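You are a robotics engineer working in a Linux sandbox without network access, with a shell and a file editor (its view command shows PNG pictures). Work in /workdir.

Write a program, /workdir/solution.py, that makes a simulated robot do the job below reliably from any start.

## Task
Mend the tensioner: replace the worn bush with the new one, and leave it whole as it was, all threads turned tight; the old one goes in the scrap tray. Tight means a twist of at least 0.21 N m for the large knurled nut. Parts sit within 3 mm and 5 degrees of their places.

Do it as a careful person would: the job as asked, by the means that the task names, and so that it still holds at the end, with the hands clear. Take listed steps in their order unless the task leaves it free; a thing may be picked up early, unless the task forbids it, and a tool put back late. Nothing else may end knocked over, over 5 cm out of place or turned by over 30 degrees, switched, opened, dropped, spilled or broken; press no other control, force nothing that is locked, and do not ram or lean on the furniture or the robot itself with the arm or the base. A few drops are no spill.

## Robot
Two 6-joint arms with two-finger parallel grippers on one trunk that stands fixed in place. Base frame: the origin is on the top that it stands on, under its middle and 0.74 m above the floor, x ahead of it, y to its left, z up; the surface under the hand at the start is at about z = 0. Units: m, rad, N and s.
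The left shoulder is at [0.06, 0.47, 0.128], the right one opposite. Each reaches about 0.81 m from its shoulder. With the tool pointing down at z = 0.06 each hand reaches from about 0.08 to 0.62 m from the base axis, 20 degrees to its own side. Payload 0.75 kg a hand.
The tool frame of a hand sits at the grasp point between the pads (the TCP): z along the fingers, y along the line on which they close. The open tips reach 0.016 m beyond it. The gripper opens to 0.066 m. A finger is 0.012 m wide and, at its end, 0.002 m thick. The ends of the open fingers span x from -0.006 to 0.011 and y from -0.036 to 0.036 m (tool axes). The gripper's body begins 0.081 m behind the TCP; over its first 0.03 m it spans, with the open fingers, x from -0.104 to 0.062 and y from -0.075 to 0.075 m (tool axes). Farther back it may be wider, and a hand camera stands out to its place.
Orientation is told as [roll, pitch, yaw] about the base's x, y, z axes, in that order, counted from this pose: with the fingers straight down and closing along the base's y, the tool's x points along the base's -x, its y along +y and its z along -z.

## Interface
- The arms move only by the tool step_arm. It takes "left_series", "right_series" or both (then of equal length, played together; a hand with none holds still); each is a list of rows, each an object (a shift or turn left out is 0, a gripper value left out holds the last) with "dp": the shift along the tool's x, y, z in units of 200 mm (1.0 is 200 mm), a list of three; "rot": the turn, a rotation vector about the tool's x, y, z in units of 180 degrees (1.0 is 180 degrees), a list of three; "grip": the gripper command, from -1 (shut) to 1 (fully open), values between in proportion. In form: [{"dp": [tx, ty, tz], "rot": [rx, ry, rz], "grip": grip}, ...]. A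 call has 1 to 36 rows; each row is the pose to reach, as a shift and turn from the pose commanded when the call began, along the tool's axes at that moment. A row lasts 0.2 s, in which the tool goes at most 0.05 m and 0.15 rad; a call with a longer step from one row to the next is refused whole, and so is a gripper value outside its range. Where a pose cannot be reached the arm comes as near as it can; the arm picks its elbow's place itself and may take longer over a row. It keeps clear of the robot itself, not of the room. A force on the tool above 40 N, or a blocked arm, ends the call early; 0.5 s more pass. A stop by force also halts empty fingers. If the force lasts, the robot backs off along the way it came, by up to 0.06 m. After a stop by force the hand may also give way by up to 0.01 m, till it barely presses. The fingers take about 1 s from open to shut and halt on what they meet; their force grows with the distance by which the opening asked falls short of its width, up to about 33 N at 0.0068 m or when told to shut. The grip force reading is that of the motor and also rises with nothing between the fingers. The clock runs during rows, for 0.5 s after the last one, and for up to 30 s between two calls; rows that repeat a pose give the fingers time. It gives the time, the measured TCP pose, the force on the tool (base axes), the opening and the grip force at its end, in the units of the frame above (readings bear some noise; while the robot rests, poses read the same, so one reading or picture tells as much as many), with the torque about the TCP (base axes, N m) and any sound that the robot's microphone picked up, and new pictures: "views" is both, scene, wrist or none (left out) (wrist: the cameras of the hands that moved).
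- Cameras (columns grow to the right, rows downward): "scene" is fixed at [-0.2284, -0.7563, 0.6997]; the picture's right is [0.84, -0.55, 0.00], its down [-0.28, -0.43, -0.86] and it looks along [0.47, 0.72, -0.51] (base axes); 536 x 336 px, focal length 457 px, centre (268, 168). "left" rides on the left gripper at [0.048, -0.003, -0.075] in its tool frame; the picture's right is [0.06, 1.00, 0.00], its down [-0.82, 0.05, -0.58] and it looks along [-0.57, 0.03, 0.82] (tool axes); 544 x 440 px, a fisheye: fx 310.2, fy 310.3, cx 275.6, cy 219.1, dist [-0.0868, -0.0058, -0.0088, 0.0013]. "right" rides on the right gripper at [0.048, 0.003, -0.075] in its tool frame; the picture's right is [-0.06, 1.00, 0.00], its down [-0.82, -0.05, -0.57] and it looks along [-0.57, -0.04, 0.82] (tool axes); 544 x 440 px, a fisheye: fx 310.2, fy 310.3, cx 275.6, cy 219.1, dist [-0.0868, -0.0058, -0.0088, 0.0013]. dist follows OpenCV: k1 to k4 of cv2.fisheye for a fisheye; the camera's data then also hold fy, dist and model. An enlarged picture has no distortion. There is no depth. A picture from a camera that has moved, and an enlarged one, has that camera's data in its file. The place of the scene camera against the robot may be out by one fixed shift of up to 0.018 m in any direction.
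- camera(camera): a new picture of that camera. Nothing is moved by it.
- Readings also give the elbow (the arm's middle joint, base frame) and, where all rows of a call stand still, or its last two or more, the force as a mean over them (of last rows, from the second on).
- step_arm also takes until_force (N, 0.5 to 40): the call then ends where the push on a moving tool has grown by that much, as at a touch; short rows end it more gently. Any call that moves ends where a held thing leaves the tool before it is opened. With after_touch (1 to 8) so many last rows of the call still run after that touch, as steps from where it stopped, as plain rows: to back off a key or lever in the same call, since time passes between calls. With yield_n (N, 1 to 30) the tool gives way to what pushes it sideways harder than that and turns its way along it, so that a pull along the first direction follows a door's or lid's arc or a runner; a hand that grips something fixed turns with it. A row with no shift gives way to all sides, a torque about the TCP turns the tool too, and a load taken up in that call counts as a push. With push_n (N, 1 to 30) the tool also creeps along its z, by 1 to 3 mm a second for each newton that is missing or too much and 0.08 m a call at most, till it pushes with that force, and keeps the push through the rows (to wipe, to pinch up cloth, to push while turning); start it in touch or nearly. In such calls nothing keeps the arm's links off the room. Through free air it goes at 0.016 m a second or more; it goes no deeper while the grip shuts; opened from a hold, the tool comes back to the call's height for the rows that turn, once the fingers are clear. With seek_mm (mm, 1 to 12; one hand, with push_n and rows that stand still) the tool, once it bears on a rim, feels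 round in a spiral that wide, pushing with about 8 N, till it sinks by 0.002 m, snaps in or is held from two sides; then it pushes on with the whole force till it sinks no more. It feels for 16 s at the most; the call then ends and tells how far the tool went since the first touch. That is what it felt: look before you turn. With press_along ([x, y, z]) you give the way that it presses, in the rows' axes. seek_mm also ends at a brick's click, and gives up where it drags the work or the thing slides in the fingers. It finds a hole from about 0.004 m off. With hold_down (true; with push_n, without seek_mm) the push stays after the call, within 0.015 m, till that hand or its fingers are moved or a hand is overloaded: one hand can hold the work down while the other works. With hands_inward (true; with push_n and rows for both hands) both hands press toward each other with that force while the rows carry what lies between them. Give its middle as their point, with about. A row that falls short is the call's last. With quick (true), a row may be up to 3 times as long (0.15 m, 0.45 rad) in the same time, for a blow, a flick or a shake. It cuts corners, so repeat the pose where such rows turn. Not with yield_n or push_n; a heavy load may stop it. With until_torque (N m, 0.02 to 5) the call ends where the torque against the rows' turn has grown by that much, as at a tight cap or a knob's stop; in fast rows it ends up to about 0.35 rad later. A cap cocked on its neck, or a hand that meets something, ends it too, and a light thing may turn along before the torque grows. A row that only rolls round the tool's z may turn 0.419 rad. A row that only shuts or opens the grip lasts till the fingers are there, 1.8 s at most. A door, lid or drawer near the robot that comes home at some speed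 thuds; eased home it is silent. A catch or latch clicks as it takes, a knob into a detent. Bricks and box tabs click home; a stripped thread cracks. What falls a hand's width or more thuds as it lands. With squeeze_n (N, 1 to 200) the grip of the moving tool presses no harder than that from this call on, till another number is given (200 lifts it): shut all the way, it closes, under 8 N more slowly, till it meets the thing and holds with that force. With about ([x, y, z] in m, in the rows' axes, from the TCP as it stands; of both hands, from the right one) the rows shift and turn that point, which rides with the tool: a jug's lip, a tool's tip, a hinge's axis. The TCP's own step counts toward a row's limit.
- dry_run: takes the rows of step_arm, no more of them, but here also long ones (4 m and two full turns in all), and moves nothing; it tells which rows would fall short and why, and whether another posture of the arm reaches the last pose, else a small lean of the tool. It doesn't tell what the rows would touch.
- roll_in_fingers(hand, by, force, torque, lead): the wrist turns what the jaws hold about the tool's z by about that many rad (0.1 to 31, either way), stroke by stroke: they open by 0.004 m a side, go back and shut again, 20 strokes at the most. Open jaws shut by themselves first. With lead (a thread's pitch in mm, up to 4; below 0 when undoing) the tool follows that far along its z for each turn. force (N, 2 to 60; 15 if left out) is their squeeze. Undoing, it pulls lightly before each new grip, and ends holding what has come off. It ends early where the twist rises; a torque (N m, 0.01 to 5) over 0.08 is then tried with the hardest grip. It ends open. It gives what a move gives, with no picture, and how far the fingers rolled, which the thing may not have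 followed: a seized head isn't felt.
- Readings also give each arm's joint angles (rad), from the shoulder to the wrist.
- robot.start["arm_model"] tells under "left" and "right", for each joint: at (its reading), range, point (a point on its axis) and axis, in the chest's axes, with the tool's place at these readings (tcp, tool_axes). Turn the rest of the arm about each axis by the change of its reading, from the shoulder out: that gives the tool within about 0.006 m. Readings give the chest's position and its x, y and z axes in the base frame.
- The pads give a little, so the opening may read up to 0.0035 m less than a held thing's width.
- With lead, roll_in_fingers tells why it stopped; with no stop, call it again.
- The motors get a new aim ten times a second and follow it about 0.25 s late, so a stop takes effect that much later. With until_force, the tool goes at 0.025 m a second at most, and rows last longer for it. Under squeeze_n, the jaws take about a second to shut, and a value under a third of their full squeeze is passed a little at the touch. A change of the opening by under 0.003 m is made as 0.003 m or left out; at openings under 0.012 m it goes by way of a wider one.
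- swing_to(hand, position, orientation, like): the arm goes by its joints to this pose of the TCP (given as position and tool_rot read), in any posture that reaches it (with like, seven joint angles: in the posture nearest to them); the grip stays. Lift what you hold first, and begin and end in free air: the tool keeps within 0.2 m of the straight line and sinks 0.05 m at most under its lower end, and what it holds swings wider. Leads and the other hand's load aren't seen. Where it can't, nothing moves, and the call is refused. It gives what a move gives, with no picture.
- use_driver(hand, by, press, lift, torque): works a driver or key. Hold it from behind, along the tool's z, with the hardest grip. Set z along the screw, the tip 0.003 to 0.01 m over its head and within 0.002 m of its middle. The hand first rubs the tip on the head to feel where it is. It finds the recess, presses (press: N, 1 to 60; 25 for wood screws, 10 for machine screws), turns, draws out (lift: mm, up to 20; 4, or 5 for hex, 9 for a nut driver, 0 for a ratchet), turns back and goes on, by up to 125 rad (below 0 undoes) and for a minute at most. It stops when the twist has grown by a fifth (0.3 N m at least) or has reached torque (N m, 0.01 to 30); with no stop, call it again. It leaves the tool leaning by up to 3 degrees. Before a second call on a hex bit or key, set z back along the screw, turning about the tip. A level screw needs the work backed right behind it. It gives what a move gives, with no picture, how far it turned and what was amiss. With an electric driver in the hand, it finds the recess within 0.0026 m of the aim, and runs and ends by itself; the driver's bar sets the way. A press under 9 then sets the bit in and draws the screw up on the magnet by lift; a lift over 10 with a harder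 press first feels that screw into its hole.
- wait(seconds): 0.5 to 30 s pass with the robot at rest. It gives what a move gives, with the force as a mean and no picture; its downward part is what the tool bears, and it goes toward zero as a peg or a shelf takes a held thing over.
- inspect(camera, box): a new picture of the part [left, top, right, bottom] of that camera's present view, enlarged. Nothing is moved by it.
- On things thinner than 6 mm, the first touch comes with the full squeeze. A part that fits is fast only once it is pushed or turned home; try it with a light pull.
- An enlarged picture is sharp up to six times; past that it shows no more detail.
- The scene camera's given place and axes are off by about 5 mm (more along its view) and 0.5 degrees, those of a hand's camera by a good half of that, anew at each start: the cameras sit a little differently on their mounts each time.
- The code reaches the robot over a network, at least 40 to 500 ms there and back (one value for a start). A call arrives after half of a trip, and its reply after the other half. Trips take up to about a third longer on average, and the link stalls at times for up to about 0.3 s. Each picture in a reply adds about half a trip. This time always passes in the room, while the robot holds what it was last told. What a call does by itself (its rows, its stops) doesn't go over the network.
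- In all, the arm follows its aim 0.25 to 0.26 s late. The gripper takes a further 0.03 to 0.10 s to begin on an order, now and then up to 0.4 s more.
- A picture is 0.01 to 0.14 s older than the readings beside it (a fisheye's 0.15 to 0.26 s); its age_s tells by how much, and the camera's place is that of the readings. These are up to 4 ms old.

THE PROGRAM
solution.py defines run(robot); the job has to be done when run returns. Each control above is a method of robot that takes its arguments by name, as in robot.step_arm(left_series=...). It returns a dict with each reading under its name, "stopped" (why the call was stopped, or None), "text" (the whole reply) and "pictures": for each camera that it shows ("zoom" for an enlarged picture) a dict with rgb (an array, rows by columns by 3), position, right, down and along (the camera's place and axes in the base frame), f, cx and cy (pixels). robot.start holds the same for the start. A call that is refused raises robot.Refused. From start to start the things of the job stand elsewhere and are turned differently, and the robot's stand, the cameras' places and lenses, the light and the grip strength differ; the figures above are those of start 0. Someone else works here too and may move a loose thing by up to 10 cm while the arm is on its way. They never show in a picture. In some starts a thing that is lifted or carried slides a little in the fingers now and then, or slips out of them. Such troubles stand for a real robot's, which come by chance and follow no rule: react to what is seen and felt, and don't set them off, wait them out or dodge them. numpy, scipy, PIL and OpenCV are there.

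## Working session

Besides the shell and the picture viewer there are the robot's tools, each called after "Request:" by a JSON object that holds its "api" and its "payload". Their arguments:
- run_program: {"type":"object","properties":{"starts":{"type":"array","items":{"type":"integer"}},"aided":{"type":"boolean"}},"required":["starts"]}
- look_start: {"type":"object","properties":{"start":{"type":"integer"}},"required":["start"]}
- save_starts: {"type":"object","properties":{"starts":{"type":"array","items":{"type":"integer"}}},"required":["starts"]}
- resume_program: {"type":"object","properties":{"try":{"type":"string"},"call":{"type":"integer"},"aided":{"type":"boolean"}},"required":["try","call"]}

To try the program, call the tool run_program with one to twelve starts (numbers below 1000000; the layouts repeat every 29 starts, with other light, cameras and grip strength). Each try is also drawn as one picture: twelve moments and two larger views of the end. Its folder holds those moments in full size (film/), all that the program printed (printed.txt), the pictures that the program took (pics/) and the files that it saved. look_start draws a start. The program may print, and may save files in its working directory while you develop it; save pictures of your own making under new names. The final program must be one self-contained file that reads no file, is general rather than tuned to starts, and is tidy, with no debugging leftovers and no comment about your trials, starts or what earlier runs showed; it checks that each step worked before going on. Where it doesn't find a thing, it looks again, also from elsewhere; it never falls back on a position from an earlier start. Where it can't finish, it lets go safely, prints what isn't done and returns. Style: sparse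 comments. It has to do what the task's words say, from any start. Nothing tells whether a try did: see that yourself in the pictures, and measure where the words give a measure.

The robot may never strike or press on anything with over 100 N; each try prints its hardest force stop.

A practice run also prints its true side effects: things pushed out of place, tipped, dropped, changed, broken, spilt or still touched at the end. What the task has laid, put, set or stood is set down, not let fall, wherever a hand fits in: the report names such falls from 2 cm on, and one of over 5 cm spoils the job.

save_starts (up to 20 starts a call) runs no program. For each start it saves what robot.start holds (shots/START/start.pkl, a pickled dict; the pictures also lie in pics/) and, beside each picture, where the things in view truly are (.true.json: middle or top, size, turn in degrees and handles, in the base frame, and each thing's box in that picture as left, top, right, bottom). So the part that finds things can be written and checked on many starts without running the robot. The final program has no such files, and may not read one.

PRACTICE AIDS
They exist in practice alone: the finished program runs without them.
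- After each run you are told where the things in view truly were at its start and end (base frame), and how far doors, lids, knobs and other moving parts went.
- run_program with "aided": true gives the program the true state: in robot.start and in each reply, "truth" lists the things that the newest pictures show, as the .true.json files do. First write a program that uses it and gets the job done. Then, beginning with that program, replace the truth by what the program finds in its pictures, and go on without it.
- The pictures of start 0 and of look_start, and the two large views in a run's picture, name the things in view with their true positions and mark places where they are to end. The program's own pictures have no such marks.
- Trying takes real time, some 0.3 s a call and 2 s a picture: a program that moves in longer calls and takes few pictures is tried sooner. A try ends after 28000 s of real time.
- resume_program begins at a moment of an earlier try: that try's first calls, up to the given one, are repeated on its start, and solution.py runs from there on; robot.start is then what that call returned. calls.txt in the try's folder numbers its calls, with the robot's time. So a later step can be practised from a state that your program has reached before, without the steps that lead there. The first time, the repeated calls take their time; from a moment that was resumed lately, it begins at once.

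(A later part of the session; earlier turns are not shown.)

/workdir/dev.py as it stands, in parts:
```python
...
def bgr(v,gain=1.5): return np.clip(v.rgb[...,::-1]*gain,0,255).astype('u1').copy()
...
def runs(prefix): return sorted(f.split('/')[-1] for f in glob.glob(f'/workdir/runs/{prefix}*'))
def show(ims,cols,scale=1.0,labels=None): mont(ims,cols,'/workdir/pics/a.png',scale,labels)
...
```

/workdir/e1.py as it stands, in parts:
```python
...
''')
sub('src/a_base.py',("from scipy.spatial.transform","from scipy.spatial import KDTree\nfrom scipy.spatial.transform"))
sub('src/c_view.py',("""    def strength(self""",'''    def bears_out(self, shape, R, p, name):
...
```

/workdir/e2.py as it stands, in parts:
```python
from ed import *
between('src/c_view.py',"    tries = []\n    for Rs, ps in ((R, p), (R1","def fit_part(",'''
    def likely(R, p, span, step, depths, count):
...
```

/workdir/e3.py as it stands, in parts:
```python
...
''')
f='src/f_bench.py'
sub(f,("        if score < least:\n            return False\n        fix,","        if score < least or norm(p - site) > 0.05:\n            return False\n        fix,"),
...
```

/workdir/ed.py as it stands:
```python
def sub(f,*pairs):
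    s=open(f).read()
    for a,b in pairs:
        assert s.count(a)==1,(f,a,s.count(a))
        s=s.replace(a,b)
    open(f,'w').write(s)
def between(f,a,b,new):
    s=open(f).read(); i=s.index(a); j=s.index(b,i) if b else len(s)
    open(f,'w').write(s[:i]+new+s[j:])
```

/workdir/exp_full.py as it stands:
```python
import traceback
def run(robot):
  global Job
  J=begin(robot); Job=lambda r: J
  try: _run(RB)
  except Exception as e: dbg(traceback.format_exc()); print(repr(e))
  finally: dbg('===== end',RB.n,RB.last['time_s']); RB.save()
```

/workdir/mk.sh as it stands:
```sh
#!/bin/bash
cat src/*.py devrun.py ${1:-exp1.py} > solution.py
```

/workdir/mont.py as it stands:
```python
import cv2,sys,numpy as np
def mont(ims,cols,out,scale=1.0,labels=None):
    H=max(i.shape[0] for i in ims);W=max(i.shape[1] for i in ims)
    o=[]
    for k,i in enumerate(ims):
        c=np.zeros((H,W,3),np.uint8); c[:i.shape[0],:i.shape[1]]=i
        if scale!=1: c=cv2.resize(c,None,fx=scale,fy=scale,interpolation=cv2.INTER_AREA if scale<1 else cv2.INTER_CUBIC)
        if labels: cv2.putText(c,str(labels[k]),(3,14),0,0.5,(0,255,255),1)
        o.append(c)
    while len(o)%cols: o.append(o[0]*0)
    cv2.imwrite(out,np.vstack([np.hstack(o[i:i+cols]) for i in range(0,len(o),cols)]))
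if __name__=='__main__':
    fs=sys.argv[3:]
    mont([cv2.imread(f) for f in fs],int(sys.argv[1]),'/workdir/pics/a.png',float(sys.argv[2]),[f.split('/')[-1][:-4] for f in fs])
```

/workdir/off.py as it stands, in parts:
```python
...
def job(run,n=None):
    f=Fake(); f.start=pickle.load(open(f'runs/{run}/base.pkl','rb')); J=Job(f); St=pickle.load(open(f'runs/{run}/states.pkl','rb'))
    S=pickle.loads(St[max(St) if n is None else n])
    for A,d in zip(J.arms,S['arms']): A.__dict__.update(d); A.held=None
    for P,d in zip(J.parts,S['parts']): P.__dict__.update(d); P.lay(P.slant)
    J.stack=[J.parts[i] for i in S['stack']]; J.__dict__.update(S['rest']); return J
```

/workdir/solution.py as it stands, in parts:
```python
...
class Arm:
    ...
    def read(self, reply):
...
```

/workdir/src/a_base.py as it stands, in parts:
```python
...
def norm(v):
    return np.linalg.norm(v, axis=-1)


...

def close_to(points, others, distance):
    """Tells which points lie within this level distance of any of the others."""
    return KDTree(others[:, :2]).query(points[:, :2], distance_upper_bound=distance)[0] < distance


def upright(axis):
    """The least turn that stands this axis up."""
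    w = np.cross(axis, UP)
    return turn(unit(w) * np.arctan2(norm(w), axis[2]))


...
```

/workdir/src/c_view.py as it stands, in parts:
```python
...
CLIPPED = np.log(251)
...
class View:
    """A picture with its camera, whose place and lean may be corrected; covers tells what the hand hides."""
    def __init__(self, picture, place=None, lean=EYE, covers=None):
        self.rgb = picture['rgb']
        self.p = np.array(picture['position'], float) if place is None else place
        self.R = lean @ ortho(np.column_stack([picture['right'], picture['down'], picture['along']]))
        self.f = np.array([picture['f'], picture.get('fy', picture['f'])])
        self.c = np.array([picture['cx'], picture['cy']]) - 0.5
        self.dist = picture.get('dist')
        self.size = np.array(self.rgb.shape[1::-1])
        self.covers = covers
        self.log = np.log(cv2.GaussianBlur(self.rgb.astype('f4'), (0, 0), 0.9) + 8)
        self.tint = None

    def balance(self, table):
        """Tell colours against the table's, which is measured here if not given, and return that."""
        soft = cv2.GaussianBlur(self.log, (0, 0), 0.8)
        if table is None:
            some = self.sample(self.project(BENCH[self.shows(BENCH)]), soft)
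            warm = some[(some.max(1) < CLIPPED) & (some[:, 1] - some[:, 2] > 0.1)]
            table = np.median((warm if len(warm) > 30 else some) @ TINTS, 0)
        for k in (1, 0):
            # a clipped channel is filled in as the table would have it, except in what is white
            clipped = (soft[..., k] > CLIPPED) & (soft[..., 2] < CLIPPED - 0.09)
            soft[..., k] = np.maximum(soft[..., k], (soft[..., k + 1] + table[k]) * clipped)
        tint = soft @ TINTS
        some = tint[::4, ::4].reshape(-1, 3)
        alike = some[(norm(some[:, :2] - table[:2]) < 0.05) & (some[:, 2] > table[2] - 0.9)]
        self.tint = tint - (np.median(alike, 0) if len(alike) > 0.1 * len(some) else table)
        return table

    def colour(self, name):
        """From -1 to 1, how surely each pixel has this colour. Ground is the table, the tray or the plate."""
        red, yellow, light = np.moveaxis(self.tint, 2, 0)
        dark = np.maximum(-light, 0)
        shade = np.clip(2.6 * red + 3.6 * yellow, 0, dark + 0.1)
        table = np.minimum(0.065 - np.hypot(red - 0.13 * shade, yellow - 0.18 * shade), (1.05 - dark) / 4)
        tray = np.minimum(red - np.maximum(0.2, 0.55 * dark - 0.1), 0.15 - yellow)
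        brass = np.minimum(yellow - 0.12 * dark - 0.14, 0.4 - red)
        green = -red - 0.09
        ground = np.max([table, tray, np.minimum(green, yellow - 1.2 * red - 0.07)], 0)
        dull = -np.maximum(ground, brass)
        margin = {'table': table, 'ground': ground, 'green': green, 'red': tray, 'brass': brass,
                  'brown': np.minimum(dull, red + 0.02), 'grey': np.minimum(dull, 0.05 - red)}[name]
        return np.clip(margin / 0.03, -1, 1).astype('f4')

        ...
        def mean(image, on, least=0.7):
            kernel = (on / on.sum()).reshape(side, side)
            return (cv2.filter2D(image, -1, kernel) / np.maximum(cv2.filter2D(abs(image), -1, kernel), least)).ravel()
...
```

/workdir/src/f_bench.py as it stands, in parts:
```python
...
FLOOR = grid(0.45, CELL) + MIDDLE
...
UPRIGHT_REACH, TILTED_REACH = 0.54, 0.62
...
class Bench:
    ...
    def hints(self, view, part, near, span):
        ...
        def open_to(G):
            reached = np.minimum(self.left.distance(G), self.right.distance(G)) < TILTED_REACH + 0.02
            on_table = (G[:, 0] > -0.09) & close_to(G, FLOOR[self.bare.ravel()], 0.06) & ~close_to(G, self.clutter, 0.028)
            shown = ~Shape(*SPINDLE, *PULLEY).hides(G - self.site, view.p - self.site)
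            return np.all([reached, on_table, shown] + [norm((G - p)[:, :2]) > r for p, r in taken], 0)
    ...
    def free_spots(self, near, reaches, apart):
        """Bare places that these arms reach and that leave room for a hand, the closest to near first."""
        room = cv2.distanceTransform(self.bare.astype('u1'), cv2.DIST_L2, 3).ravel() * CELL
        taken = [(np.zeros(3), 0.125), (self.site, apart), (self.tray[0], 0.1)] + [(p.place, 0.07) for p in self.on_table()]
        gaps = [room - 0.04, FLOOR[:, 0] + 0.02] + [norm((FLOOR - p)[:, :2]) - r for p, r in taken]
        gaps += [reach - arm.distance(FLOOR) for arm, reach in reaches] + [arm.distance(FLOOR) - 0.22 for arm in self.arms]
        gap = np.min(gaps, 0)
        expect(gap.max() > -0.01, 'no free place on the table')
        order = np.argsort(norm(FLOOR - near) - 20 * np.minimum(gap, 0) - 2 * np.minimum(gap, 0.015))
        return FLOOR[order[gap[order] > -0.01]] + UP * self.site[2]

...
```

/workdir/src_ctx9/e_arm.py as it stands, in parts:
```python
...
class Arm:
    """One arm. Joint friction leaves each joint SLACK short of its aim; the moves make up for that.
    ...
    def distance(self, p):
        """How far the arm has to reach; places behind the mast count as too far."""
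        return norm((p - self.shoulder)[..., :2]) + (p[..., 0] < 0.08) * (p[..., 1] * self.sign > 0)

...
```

View /workdir/pics/a.png

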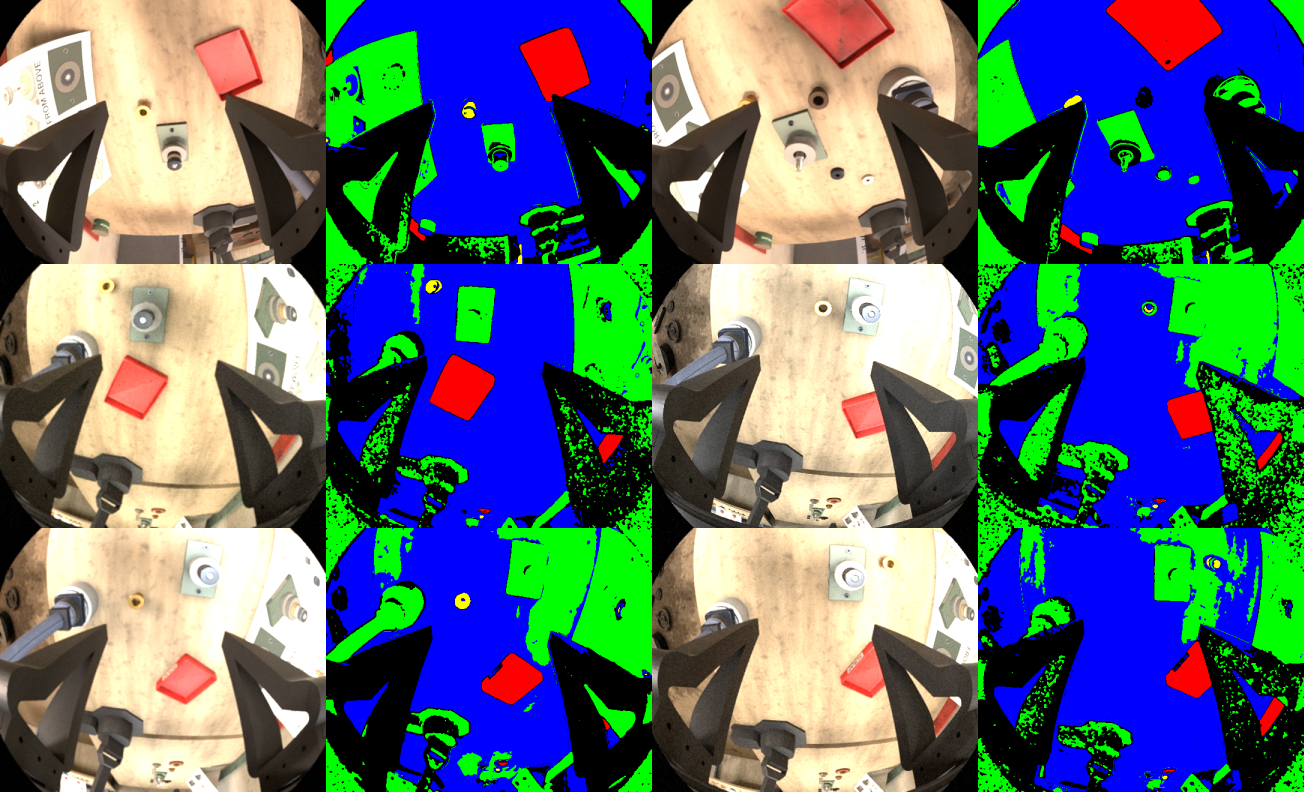

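```bash
cd /workdir && python3 - <<'E'
from ed import *
sub('src/c_view.py',
("""        for k in (1, 0):
            # a clipped channel is filled in as the table would have it, except in what is white
            clipped = (soft[..., k] > CLIPPED) & (soft[..., 2] < CLIPPED - 0.09)
""","""        for k in (1, 0):
            # a clipped channel is filled in as the table would have it
            clipped = (soft[..., k] > CLIPPED) & ~self.white
"""),
("        self.tint = None\n","        self.white, self.tint = self.log[..., 2] > CLIPPED - 0.07, None\n"),
("        return np.clip(margin / 0.03, -1, 1).astype('f4')","        return np.clip(margin / 0.03, -1, 1).astype('f4') * (~self.white | (name == 'grey'))"))
sub('src/f_bench.py',
("""        gaps += [reach - arm.distance(FLOOR) for arm, reach in reaches] + [arm.distance(FLOOR) - 0.22 for arm in self.arms]
""","""        gaps += [reach - arm.distance(FLOOR) for arm, reach in reaches] + [arm.distance(FLOOR) - 0.22 for arm in self.arms]
        gaps += [np.where(close_to(FLOOR, self.clutter, 0.12), -1, 1)]
"""))
E
python3 t21.py; python3 t18.py 2>&1 | cut -c1-110 | head -24
cat > t22.py <<'E'
from off import *
ims=[]
for run in runs('052'):
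    St=sorted(pickle.load(open(f'runs/{run}/states.pkl','rb'))); J=job(run,St[1])
    side=J.bare.shape[0]; im=np.zeros((side,side,3),'u1'); im[J.bare]=(90,90,90)
    im[close_to(FLOOR,J.clutter,0.12).reshape(side,side)&J.bare]=(0,0,120)
    im[close_to(FLOOR,J.clutter,0.028).reshape(side,side)]=(0,0,255)
    for A,c in ((J.left,(0,200,0)),):
        S=J.free_spots(J.site,[(A,UPRIGHT_REACH)],0.1); im[close_to(FLOOR,S,0.002).reshape(side,side)]=c
    S=J.free_spots(J.site,[(J.left,UPRIGHT_REACH),(J.right,TILTED_REACH-0.03)],0.08); im[close_to(FLOOR,S,0.002).reshape(side,side)]=(255,200,0)
    ims.append(cv2.resize(im,(270,270),interpolation=0))
show(ims,4,labels=[r[-4:] for r in runs('052')])
E
python3 t22.py
```

```text
45 dred dyel kept added tray plate brass
1 med [0.   0.   1.   0.   0.89 0.98 0.99] p10 [0.   0.   1.   0.   0.76 0.79 0.9 ] p90 [0. 0. 1. 0.]
70 med [-0.   -0.01  1.    0.01  0.89  0.99  0.99] p10 [-0.01 -0.01  0.99  0.    0.76  0.79  0.9 ] p90 [-0.   -0.01  1.    0.01]
215 med [0.01 0.   0.98 0.01 0.79 0.94 0.96] p10 [ 0.   -0.    0.95  0.    0.    0.75  0.  ] p90 [0.01 0.01 0.99 0.02]
240 med [0.01 0.   0.91 0.01 0.76 0.76 0.88] p10 [-0.01 -0.02  0.83  0.    0.    0.    0.11] p90 [0.02 0.01 0.98 0.04]
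265 med [-0.   -0.01  0.74  0.01  0.63  0.    0.66] p10 [-0.06 -0.06  0.62  0.    0.    0.    0.21] p90 [0.02 0.01 0.85 0.07]
2088 nut 90: - | *91
2088 worn 78: *87,49
2088 new  180: *98,*58,*45
2088 coll 90: *78,48,44 | *85 | *67,66,46 | *74,51,44 | *62,43,40
2091 nut 90: *97,47
2091 coll 0: *59,54,52
2091 worn 78: *93,54,*45
2091 worn 78: 83,50,50 | 79,54,49 | *98,58,*44 | *94,53
2091 new  180: *55 | *96,45
2091 coll 0: 74,*65,48 | 75,*66,55 | *65,59,51
2091 coll 0: *100,52,*52
2092 new  180: *96,*66,43
2092 worn 180: *91,45,43
2092 new  78: *92,40
2092 nut 0: 63,57,50 | *99,54,50
2094 nut 90: 49 | 75,52,45 | 53
2094 coll 0: *99,70,60
2094 worn 0: *91
2094 new  180: *95
2099 worn 78: *92,*55
2099 worn 0: *91
2099 new  180: *91
2102 nut 90: -
2108 coll 0: *88,60,60
```

View /workdir/pics/a.png

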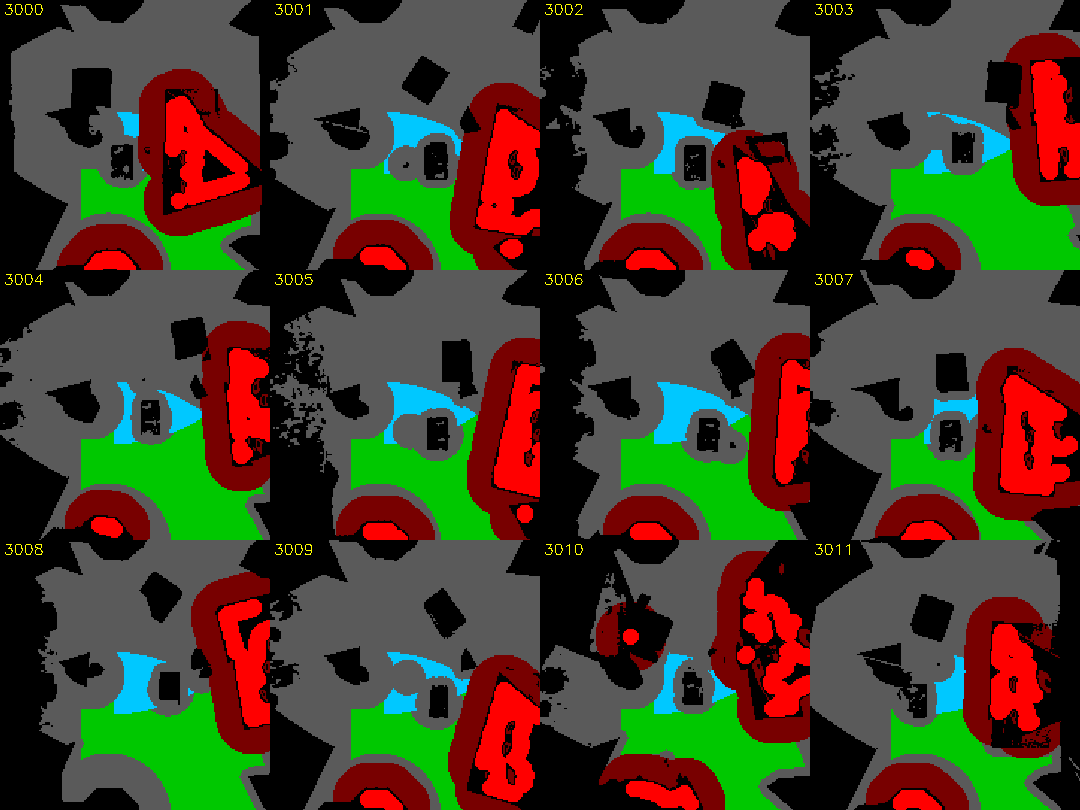

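```bash
cd /workdir && python3 - <<'E'
from ed import *
between('src/a_base.py','def close_to(points','def upright(axis):','''def spacing(points, others, most):
    """The level distance from each point to the nearest of the others, counted up to most."""
    return np.minimum(KDTree(others[:, :2]).query(points[:, :2], distance_upper_bound=most)[0], most)


''')
sub('src/f_bench.py',
("        gaps += [np.where(close_to(FLOOR, self.clutter, 0.12), -1, 1)]\n","        gaps += [(spacing(FLOOR, self.clutter, 0.16) - 0.12) / 2]\n"),
("""            on_table = (G[:, 0] > -0.09) & close_to(G, FLOOR[self.bare.ravel()], 0.06) & ~close_to(G, self.clutter, 0.028)
""","""            on_table = (G[:, 0] > -0.09) & (spacing(G, FLOOR[self.bare.ravel()], 0.07) < 0.06)
            on_table &= spacing(G, self.clutter, 0.03) > 0.028
"""))
E
for r in 3002 3005 3008 3009; do echo "--- $r"; grep -v -E '^    s|^   [PT] |hints|tray' runs/052_start$r/dbg.txt | grep -B7 -m1 -E '^## (found|FAILED)' | cut -c1-140; done
```

```text
--- 3002
 goto True [ 0.13 -0.92 -2.41] l #205 t355 p[182.6 -34.7 127.6] w47.7 F[ 0.6 -5.3 -4.1] T[-0.23  0.03 -0.03]
  sight v29 worn bush True [182.38 -30.84  -1.29] [2.57 0.48 4.89]  0.54
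  sight v30 worn bush False [184.95 -30.35   3.6 ]   0.09
  sight v32 worn bush False [146.55  -6.75   3.6 ]   0.29
  sight v33 worn bush False [154.55 -30.75   3.6 ]   0.15
 goto True [-0.27 -0.7  -2.72] r #215 t371 p[186.3 -28.4 122.3] w66.0 F[-0.2  0.2 -5. ] T[ 0.19 -0.13  0.04]
  sight v35 worn bush True [142.55  -0.75  -1.29] [ 5.77 -4.85  3.63] slant 78 yaw -35 0.54
## found worn bush [148.32  -5.61   2.35] 78.0 
--- 3005
 goto True [ 0.41 -0.49  2.14] r #131 t187 p[234.3 -17.  107.4] w66.0 F[ 3.6  4.9 -6.7] T[ 0.19 -0.06  0.13]
 goto True [ 0.02 -0.68 -3.18] r #141 t198 p[258.   79.9  47.1] w66.0 F[ 1.3  5.1 -5.4] T[-0.19  0.1  -0.12]
 beside -12
 close worn bush True l #154 t215 p[261.3  92.5  67.2] w30.7 F[ 4.9 -8.3  0.3] T[0.39 0.32 0.04]
 goto True [-1.19  2.05 -3.49] l #181 t255 p[257.2  86.2 141.5] w30.0 F[ 1.6 -1.2 -5.9] T[-0.21 -0.14  0.  ]
  held [-6.26  0.44 42.16] [-0.18 -4.04 -0.02] []
STOP 192 stopped in row 10 (left hand): the held thing left the tool; the commanded pose is now the measured one
## FAILED 192 the worn bush slipped out of the fingers
--- 3008
 goto True [ 1.02  0.57 -1.85] r #226 t322 p[181.8   2.   92.5] w53.9 F[1.1 1.  3.8] T[-0.2   0.14 -0.01]
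  sight v32 worn bush True [179.57  -0.17   2.87] [0.95 0.06 0.3 ]  0.51
 goto True [ 1.01 -1.06 -2.61] r #229 t325 p[182.7   0.4  59.1] w53.9 F[ 2.6  9.1 -2.4] T[ 0.16 -0.1   0.04]
  sight v33 worn bush True [180.52  -0.11   3.17] [ 0.46 -0.16  0.55]  0.55
 close worn bush True r #233 t328 p[183.    1.4  46.6] w31.1 F[1.9 4.6 0.2] T[ 0.26 -0.02 -0.03]
  held [ 2.82 -0.08 42.68] [-0.07  1.42  0.01] []
STOP 237 stopped in row 4 (right hand): the held thing left the tool; the commanded pose is now the measured one
## FAILED 237 the worn bush slipped out of the fingers
--- 3009
  sight v29 worn bush True [225.66 -33.37  -0.37] [ 2.17 -0.63  4.45]  0.58
  sight v30 worn bush True [227.83 -34.     4.08] [ 0.39 -0.6   0.85]  0.56
  sight v31 worn bush True [228.22 -34.6    4.93] [ 0.16 -0.26  0.19]  0.56
 close worn bush True r #223 t316 p[227.8 -32.6  44.8] w31.0 F[2.1 4.6 9.3] T[-0.35  0.3  -0.03]
 goto True [-0.82 -0.36 -4.01] r #224 t318 p[227.  -33.   60.8] w31.0 F[ 1.5  1.6 -7.1] T[ 0.25 -0.04  0.  ]
  held [ 1.76 -0.05 39.71] [ 0.09 -0.47 -0.  ] []
STOP 226 stopped in row 4 (right hand): the held thing left the tool; the commanded pose is now the measured one
## FAILED 226 the worn bush slipped out of the fingers
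```

Request:
{"api": "save_starts", "payload": {"starts": [5020,5021,5022,5023,5024,5025,5026,5027,5028,5029,5030,5031,5032,5033,5034,5035,5036,5037,5038,5039]}}

```text
shots/5020: start.pkl, pics/000_scene.true.json, pics/000_right.true.json, pics/000_left.true.json
shots/5021: start.pkl, pics/000_scene.true.json, pics/000_right.true.json, pics/000_left.true.json
shots/5022: start.pkl, pics/000_scene.true.json, pics/000_right.true.json, pics/000_left.true.json
shots/5023: start.pkl, pics/000_scene.true.json, pics/000_right.true.json, pics/000_left.true.json
shots/5024: start.pkl, pics/000_scene.true.json, pics/000_right.true.json, pics/000_left.true.json
shots/5025: start.pkl, pics/000_scene.true.json, pics/000_right.true.json, pics/000_left.true.json
shots/5026: start.pkl, pics/000_scene.true.json, pics/000_right.true.json, pics/000_left.true.json
shots/5027: start.pkl, pics/000_scene.true.json, pics/000_right.true.json, pics/000_left.true.json
shots/5028: start.pkl, pics/000_scene.true.json, pics/000_right.true.json, pics/000_left.true.json
shots/5029: start.pkl, pics/000_scene.true.json, pics/000_right.true.json, pics/000_left.true.json
shots/5030: start.pkl, pics/000_scene.true.json, pics/000_right.true.json, pics/000_left.true.json
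shots/5031: start.pkl, pics/000_scene.true.json, pics/000_right.true.json, pics/000_left.true.json
shots/5032: start.pkl, pics/000_scene.true.json, pics/000_right.true.json, pics/000_left.true.json
shots/5033: start.pkl, pics/000_scene.true.json, pics/000_right.true.json, pics/000_left.true.json
shots/5034: start.pkl, pics/000_scene.true.json, pics/000_right.true.json, pics/000_left.true.json
shots/5035: start.pkl, pics/000_scene.true.json, pics/000_right.true.json, pics/000_left.true.json
shots/5036: start.pkl, pics/000_scene.true.json, pics/000_right.true.json, pics/000_left.true.json
shots/5037: start.pkl, pics/000_scene.true.json, pics/000_right.true.json, pics/000_left.true.json
shots/5038: start.pkl, pics/000_scene.true.json, pics/000_right.true.json, pics/000_left.true.json
shots/5039: start.pkl, pics/000_scene.true.json, pics/000_right.true.json, pics/000_left.true.json
```

Request:
{"api": "save_starts", "payload": {"starts": [5040,5041,5042,5043,5044,5045,5046,5047,5048,5049,5050,5051,5052,5053,5054,5055,5056,5057,5058,5059]}}

```text
shots/5040: start.pkl, pics/000_scene.true.json, pics/000_right.true.json, pics/000_left.true.json
shots/5041: start.pkl, pics/000_scene.true.json, pics/000_right.true.json, pics/000_left.true.json
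shots/5042: start.pkl, pics/000_scene.true.json, pics/000_right.true.json, pics/000_left.true.json
shots/5043: start.pkl, pics/000_scene.true.json, pics/000_right.true.json, pics/000_left.true.json
shots/5044: start.pkl, pics/000_scene.true.json, pics/000_right.true.json, pics/000_left.true.json
shots/5045: start.pkl, pics/000_scene.true.json, pics/000_right.true.json, pics/000_left.true.json
shots/5046: start.pkl, pics/000_scene.true.json, pics/000_right.true.json, pics/000_left.true.json
shots/5047: start.pkl, pics/000_scene.true.json, pics/000_right.true.json, pics/000_left.true.json
shots/5048: start.pkl, pics/000_scene.true.json, pics/000_right.true.json, pics/000_left.true.json
shots/5049: start.pkl, pics/000_scene.true.json, pics/000_right.true.json, pics/000_left.true.json
shots/5050: start.pkl, pics/000_scene.true.json, pics/000_right.true.json, pics/000_left.true.json
shots/5051: start.pkl, pics/000_scene.true.json, pics/000_right.true.json, pics/000_left.true.json
shots/5052: start.pkl, pics/000_scene.true.json, pics/000_right.true.json, pics/000_left.true.json
shots/5053: start.pkl, pics/000_scene.true.json, pics/000_right.true.json, pics/000_left.true.json
shots/5054: start.pkl, pics/000_scene.true.json, pics/000_right.true.json, pics/000_left.true.json
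shots/5055: start.pkl, pics/000_scene.true.json, pics/000_right.true.json, pics/000_left.true.json
shots/5056: start.pkl, pics/000_scene.true.json, pics/000_right.true.json, pics/000_left.true.json
shots/5057: start.pkl, pics/000_scene.true.json, pics/000_right.true.json, pics/000_left.true.json
shots/5058: start.pkl, pics/000_scene.true.json, pics/000_right.true.json, pics/000_left.true.json
shots/5059: start.pkl, pics/000_scene.true.json, pics/000_right.true.json, pics/000_left.true.json
```

Request:
{"api": "save_starts", "payload": {"starts": [5060,5061,5062,5063,5064,5065,5066,5067,5068,5069,5070,5071,5072,5073,5074,5075,5076,5077,5078,5079]}}

```text
shots/5060: start.pkl, pics/000_scene.true.json, pics/000_right.true.json, pics/000_left.true.json
shots/5061: start.pkl, pics/000_scene.true.json, pics/000_right.true.json, pics/000_left.true.json
shots/5062: start.pkl, pics/000_scene.true.json, pics/000_right.true.json, pics/000_left.true.json
shots/5063: start.pkl, pics/000_scene.true.json, pics/000_right.true.json, pics/000_left.true.json
shots/5064: start.pkl, pics/000_scene.true.json, pics/000_right.true.json, pics/000_left.true.json
shots/5065: start.pkl, pics/000_scene.true.json, pics/000_right.true.json, pics/000_left.true.json
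shots/5066: start.pkl, pics/000_scene.true.json, pics/000_right.true.json, pics/000_left.true.json
shots/5067: start.pkl, pics/000_scene.true.json, pics/000_right.true.json, pics/000_left.true.json
shots/5068: start.pkl, pics/000_scene.true.json, pics/000_right.true.json, pics/000_left.true.json
shots/5069: start.pkl, pics/000_scene.true.json, pics/000_right.true.json, pics/000_left.true.json
shots/5070: start.pkl, pics/000_scene.true.json, pics/000_right.true.json, pics/000_left.true.json
shots/5071: start.pkl, pics/000_scene.true.json, pics/000_right.true.json, pics/000_left.true.json
shots/5072: start.pkl, pics/000_scene.true.json, pics/000_right.true.json, pics/000_left.true.json
shots/5073: start.pkl, pics/000_scene.true.json, pics/000_right.true.json, pics/000_left.true.json
shots/5074: start.pkl, pics/000_scene.true.json, pics/000_right.true.json, pics/000_left.true.json
shots/5075: start.pkl, pics/000_scene.true.json, pics/000_right.true.json, pics/000_left.true.json
shots/5076: start.pkl, pics/000_scene.true.json, pics/000_right.true.json, pics/000_left.true.json
shots/5077: start.pkl, pics/000_scene.true.json, pics/000_right.true.json, pics/000_left.true.json
shots/5078: start.pkl, pics/000_scene.true.json, pics/000_right.true.json, pics/000_left.true.json
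shots/5079: start.pkl, pics/000_scene.true.json, pics/000_right.true.json, pics/000_left.true.json
```

Request:
{"api": "save_starts", "payload": {"starts": [5080,5081,5082,5083,5084,5085,5086,5087,5088,5089,5090,5091,5092,5093,5094,5095,5096,5097,5098,5099]}}

```text
shots/5080: start.pkl, pics/000_scene.true.json, pics/000_right.true.json, pics/000_left.true.json
shots/5081: start.pkl, pics/000_scene.true.json, pics/000_right.true.json, pics/000_left.true.json
shots/5082: start.pkl, pics/000_scene.true.json, pics/000_right.true.json, pics/000_left.true.json
shots/5083: start.pkl, pics/000_scene.true.json, pics/000_right.true.json, pics/000_left.true.json
shots/5084: start.pkl, pics/000_scene.true.json, pics/000_right.true.json, pics/000_left.true.json
shots/5085: start.pkl, pics/000_scene.true.json, pics/000_right.true.json, pics/000_left.true.json
shots/5086: start.pkl, pics/000_scene.true.json, pics/000_right.true.json, pics/000_left.true.json
shots/5087: start.pkl, pics/000_scene.true.json, pics/000_right.true.json, pics/000_left.true.json
shots/5088: start.pkl, pics/000_scene.true.json, pics/000_right.true.json, pics/000_left.true.json
shots/5089: start.pkl, pics/000_scene.true.json, pics/000_right.true.json, pics/000_left.true.json
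shots/5090: start.pkl, pics/000_scene.true.json, pics/000_right.true.json, pics/000_left.true.json
shots/5091: start.pkl, pics/000_scene.true.json, pics/000_right.true.json, pics/000_left.true.json
shots/5092: start.pkl, pics/000_scene.true.json, pics/000_right.true.json, pics/000_left.true.json
shots/5093: start.pkl, pics/000_scene.true.json, pics/000_right.true.json, pics/000_left.true.json
shots/5094: start.pkl, pics/000_scene.true.json, pics/000_right.true.json, pics/000_left.true.json
shots/5095: start.pkl, pics/000_scene.true.json, pics/000_right.true.json, pics/000_left.true.json
shots/5096: start.pkl, pics/000_scene.true.json, pics/000_right.true.json, pics/000_left.true.json
shots/5097: start.pkl, pics/000_scene.true.json, pics/000_right.true.json, pics/000_left.true.json
shots/5098: start.pkl, pics/000_scene.true.json, pics/000_right.true.json, pics/000_left.true.json
shots/5099: start.pkl, pics/000_scene.true.json, pics/000_right.true.json, pics/000_left.true.json
```

```bash
cd /workdir && cat > t23.py <<'E'
from dev import *
from multiprocessing import Pool
class Fake: Refused=Exception
def do(s):
    f=Fake(); f.start=pickle.load(open(f'shots/{s}/start.pkl','rb')); out=[]
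    for side in ('left','right'):
        A=Arm(f,side); v=A.lens; im=v.rgb.astype('f4'); c=im[40:200,150:400].reshape(-1,3)
        w=c[(c[:,1]>c[:,2]*1.1)&(c[:,0]<1.4*c[:,1])]; m=np.median(w,0)
        g=im[40:200,150:400,1]; noise=np.median(abs(g-cv2.blur(g,(3,3))))/m[1]*100
        e=cv2.GaussianBlur(im[...,1],(0,0),0.6); a=np.hypot(*np.gradient(e))[200:400]; b=np.hypot(*np.gradient(cv2.GaussianBlur(e,(0,0),2)))[200:400]
        k=b>np.percentile(b,99)
        out.append([s,side=='right',m[1],np.log(m[0]/m[1])*100,np.log(m[1]/m[2])*100,noise,a[k].mean()/b[k].mean(),norm(A.camera-A.R.T@(v.p-A.p))*1e3])
    return out
if __name__=='__main__':
    with Pool(6) as p: O=np.array(sum(p.map(do,range(5000,5100)),[]))
    for k,n in enumerate(['g','red','yel','noise','sharp','camshift'],2):
        o=O[np.argsort(O[:,k])]; f=lambda r:'%d%s %.1f'%(r[0],'LR'[int(r[1])],r[k])
        print(n,'med %.1f'%np.median(O[:,k]),[f(r) for r in o[:3]],[f(r) for r in o[-5:]])
E
python3 t23.py
```

```text
g med 108.0 ['5012R 76.0', '5045R 78.0', '5090R 78.0'] ['5015L 145.0', '5000L 150.0', '5015R 153.0', '5034R 153.0', '5050R 156.0']
red med 14.7 ['5049L -9.3', '5012R -2.7', '5070R 1.1'] ['5052L 20.3', '5053L 20.5', '5039L 22.9', '5041R 23.5', '5013L 24.9']
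yel med 24.2 ['5050R 13.0', '5049L 13.0', '5020L 15.3'] ['5077R 30.1', '5056L 30.5', '5005L 30.5', '5023R 30.6', '5007L 31.3']
noise med 0.8 ['5055R 0.3', '5064R 0.4', '5065R 0.4'] ['5031L 1.5', '5027R 1.6', '5049L 1.6', '5012R 1.6', '5070R 1.7']
sharp med 1.8 ['5026L 1.5', '5033L 1.5', '5024R 1.6'] ['5049L 2.0', '5061L 2.0', '5091R 2.0', '5020L 2.1', '5086L 2.1']
camshift med 3.6 ['5073R 0.6', '5097L 0.7', '5031R 0.7'] ['5037L 7.9', '5080L 8.5', '5013R 8.7', '5090L 8.7', '5071R 10.6']
```

```bash
cd /workdir && python3 - <<'E'
from ed import *
sub('src/c_view.py',("""            warm = some[(some.max(1) < CLIPPED) & (some[:, 1] - some[:, 2] > 0.1)]
""","""            yellow = some[:, 1] - some[:, 2]
            warm = some[(some.max(1) < CLIPPED) & (yellow > np.median(yellow) - 0.06)]
"""))
E
cat > t19.py <<'E'
from dev import *
ims=[]
for s,side in ((5049,'left'),(5012,'right'),(5013,'left'),(5050,'right')):
    v=View(pickle.load(open(f'shots/{s}/start.pkl','rb'))['pictures'][side]); 
    t=v.balance(None); print(s,t)
    m=np.dstack([v.colour('table'),v.colour('green'),v.colour('red')]); m=((m>0)*255).astype('u1'); m[v.colour('brass')>0]=(0,255,255)
    ims.extend([bgr(v,1),m])
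show(ims,4,0.55)
E
python3 t19.py; python3 t21.py
```

```text
5049 [0.08 0.17 4.91]
5012 [0.02 0.11 4.86]
5013 [0.22 0.27 4.76]
5050 [0.02 0.12 5.08]
45 dred dyel kept added tray plate brass
1 med [0.   0.   1.   0.   0.89 0.98 0.99] p10 [0.   0.   1.   0.   0.76 0.79 0.9 ] p90 [0. 0. 1. 0.]
70 med [-0.   -0.01  1.    0.01  0.89  0.99  0.99] p10 [-0.01 -0.01  0.99  0.    0.76  0.79  0.9 ] p90 [-0.   -0.01  1.    0.01]
215 med [0.01 0.01 0.98 0.01 0.79 0.94 0.96] p10 [0.01 0.   0.95 0.   0.   0.75 0.  ] p90 [0.01 0.01 0.99 0.02]
240 med [0.01 0.   0.93 0.01 0.75 0.77 0.88] p10 [-0.   -0.01  0.82  0.    0.    0.    0.08] p90 [0.02 0.01 0.98 0.03]
265 med [-0.   -0.01  0.75  0.01  0.62  0.    0.66] p10 [-0.08 -0.07  0.51  0.    0.    0.    0.19] p90 [0.02 0.01 0.86 0.08]
```

View /workdir/pics/a.png

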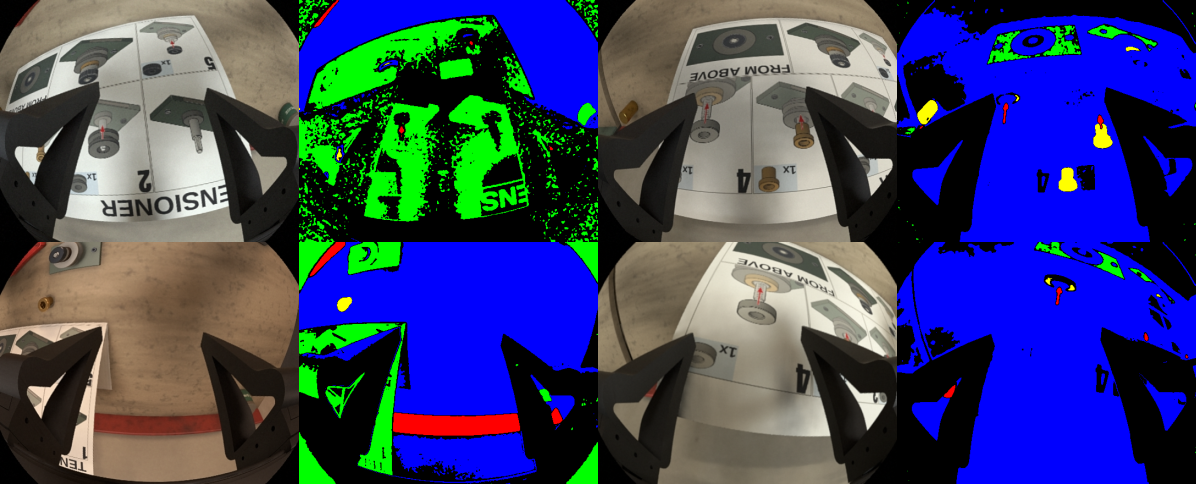

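```bash
cd /workdir
./mk.sh exp_full.py && python3 -c "import ast;ast.parse(open('solution.py').read())"
```

```text
(no output)
```

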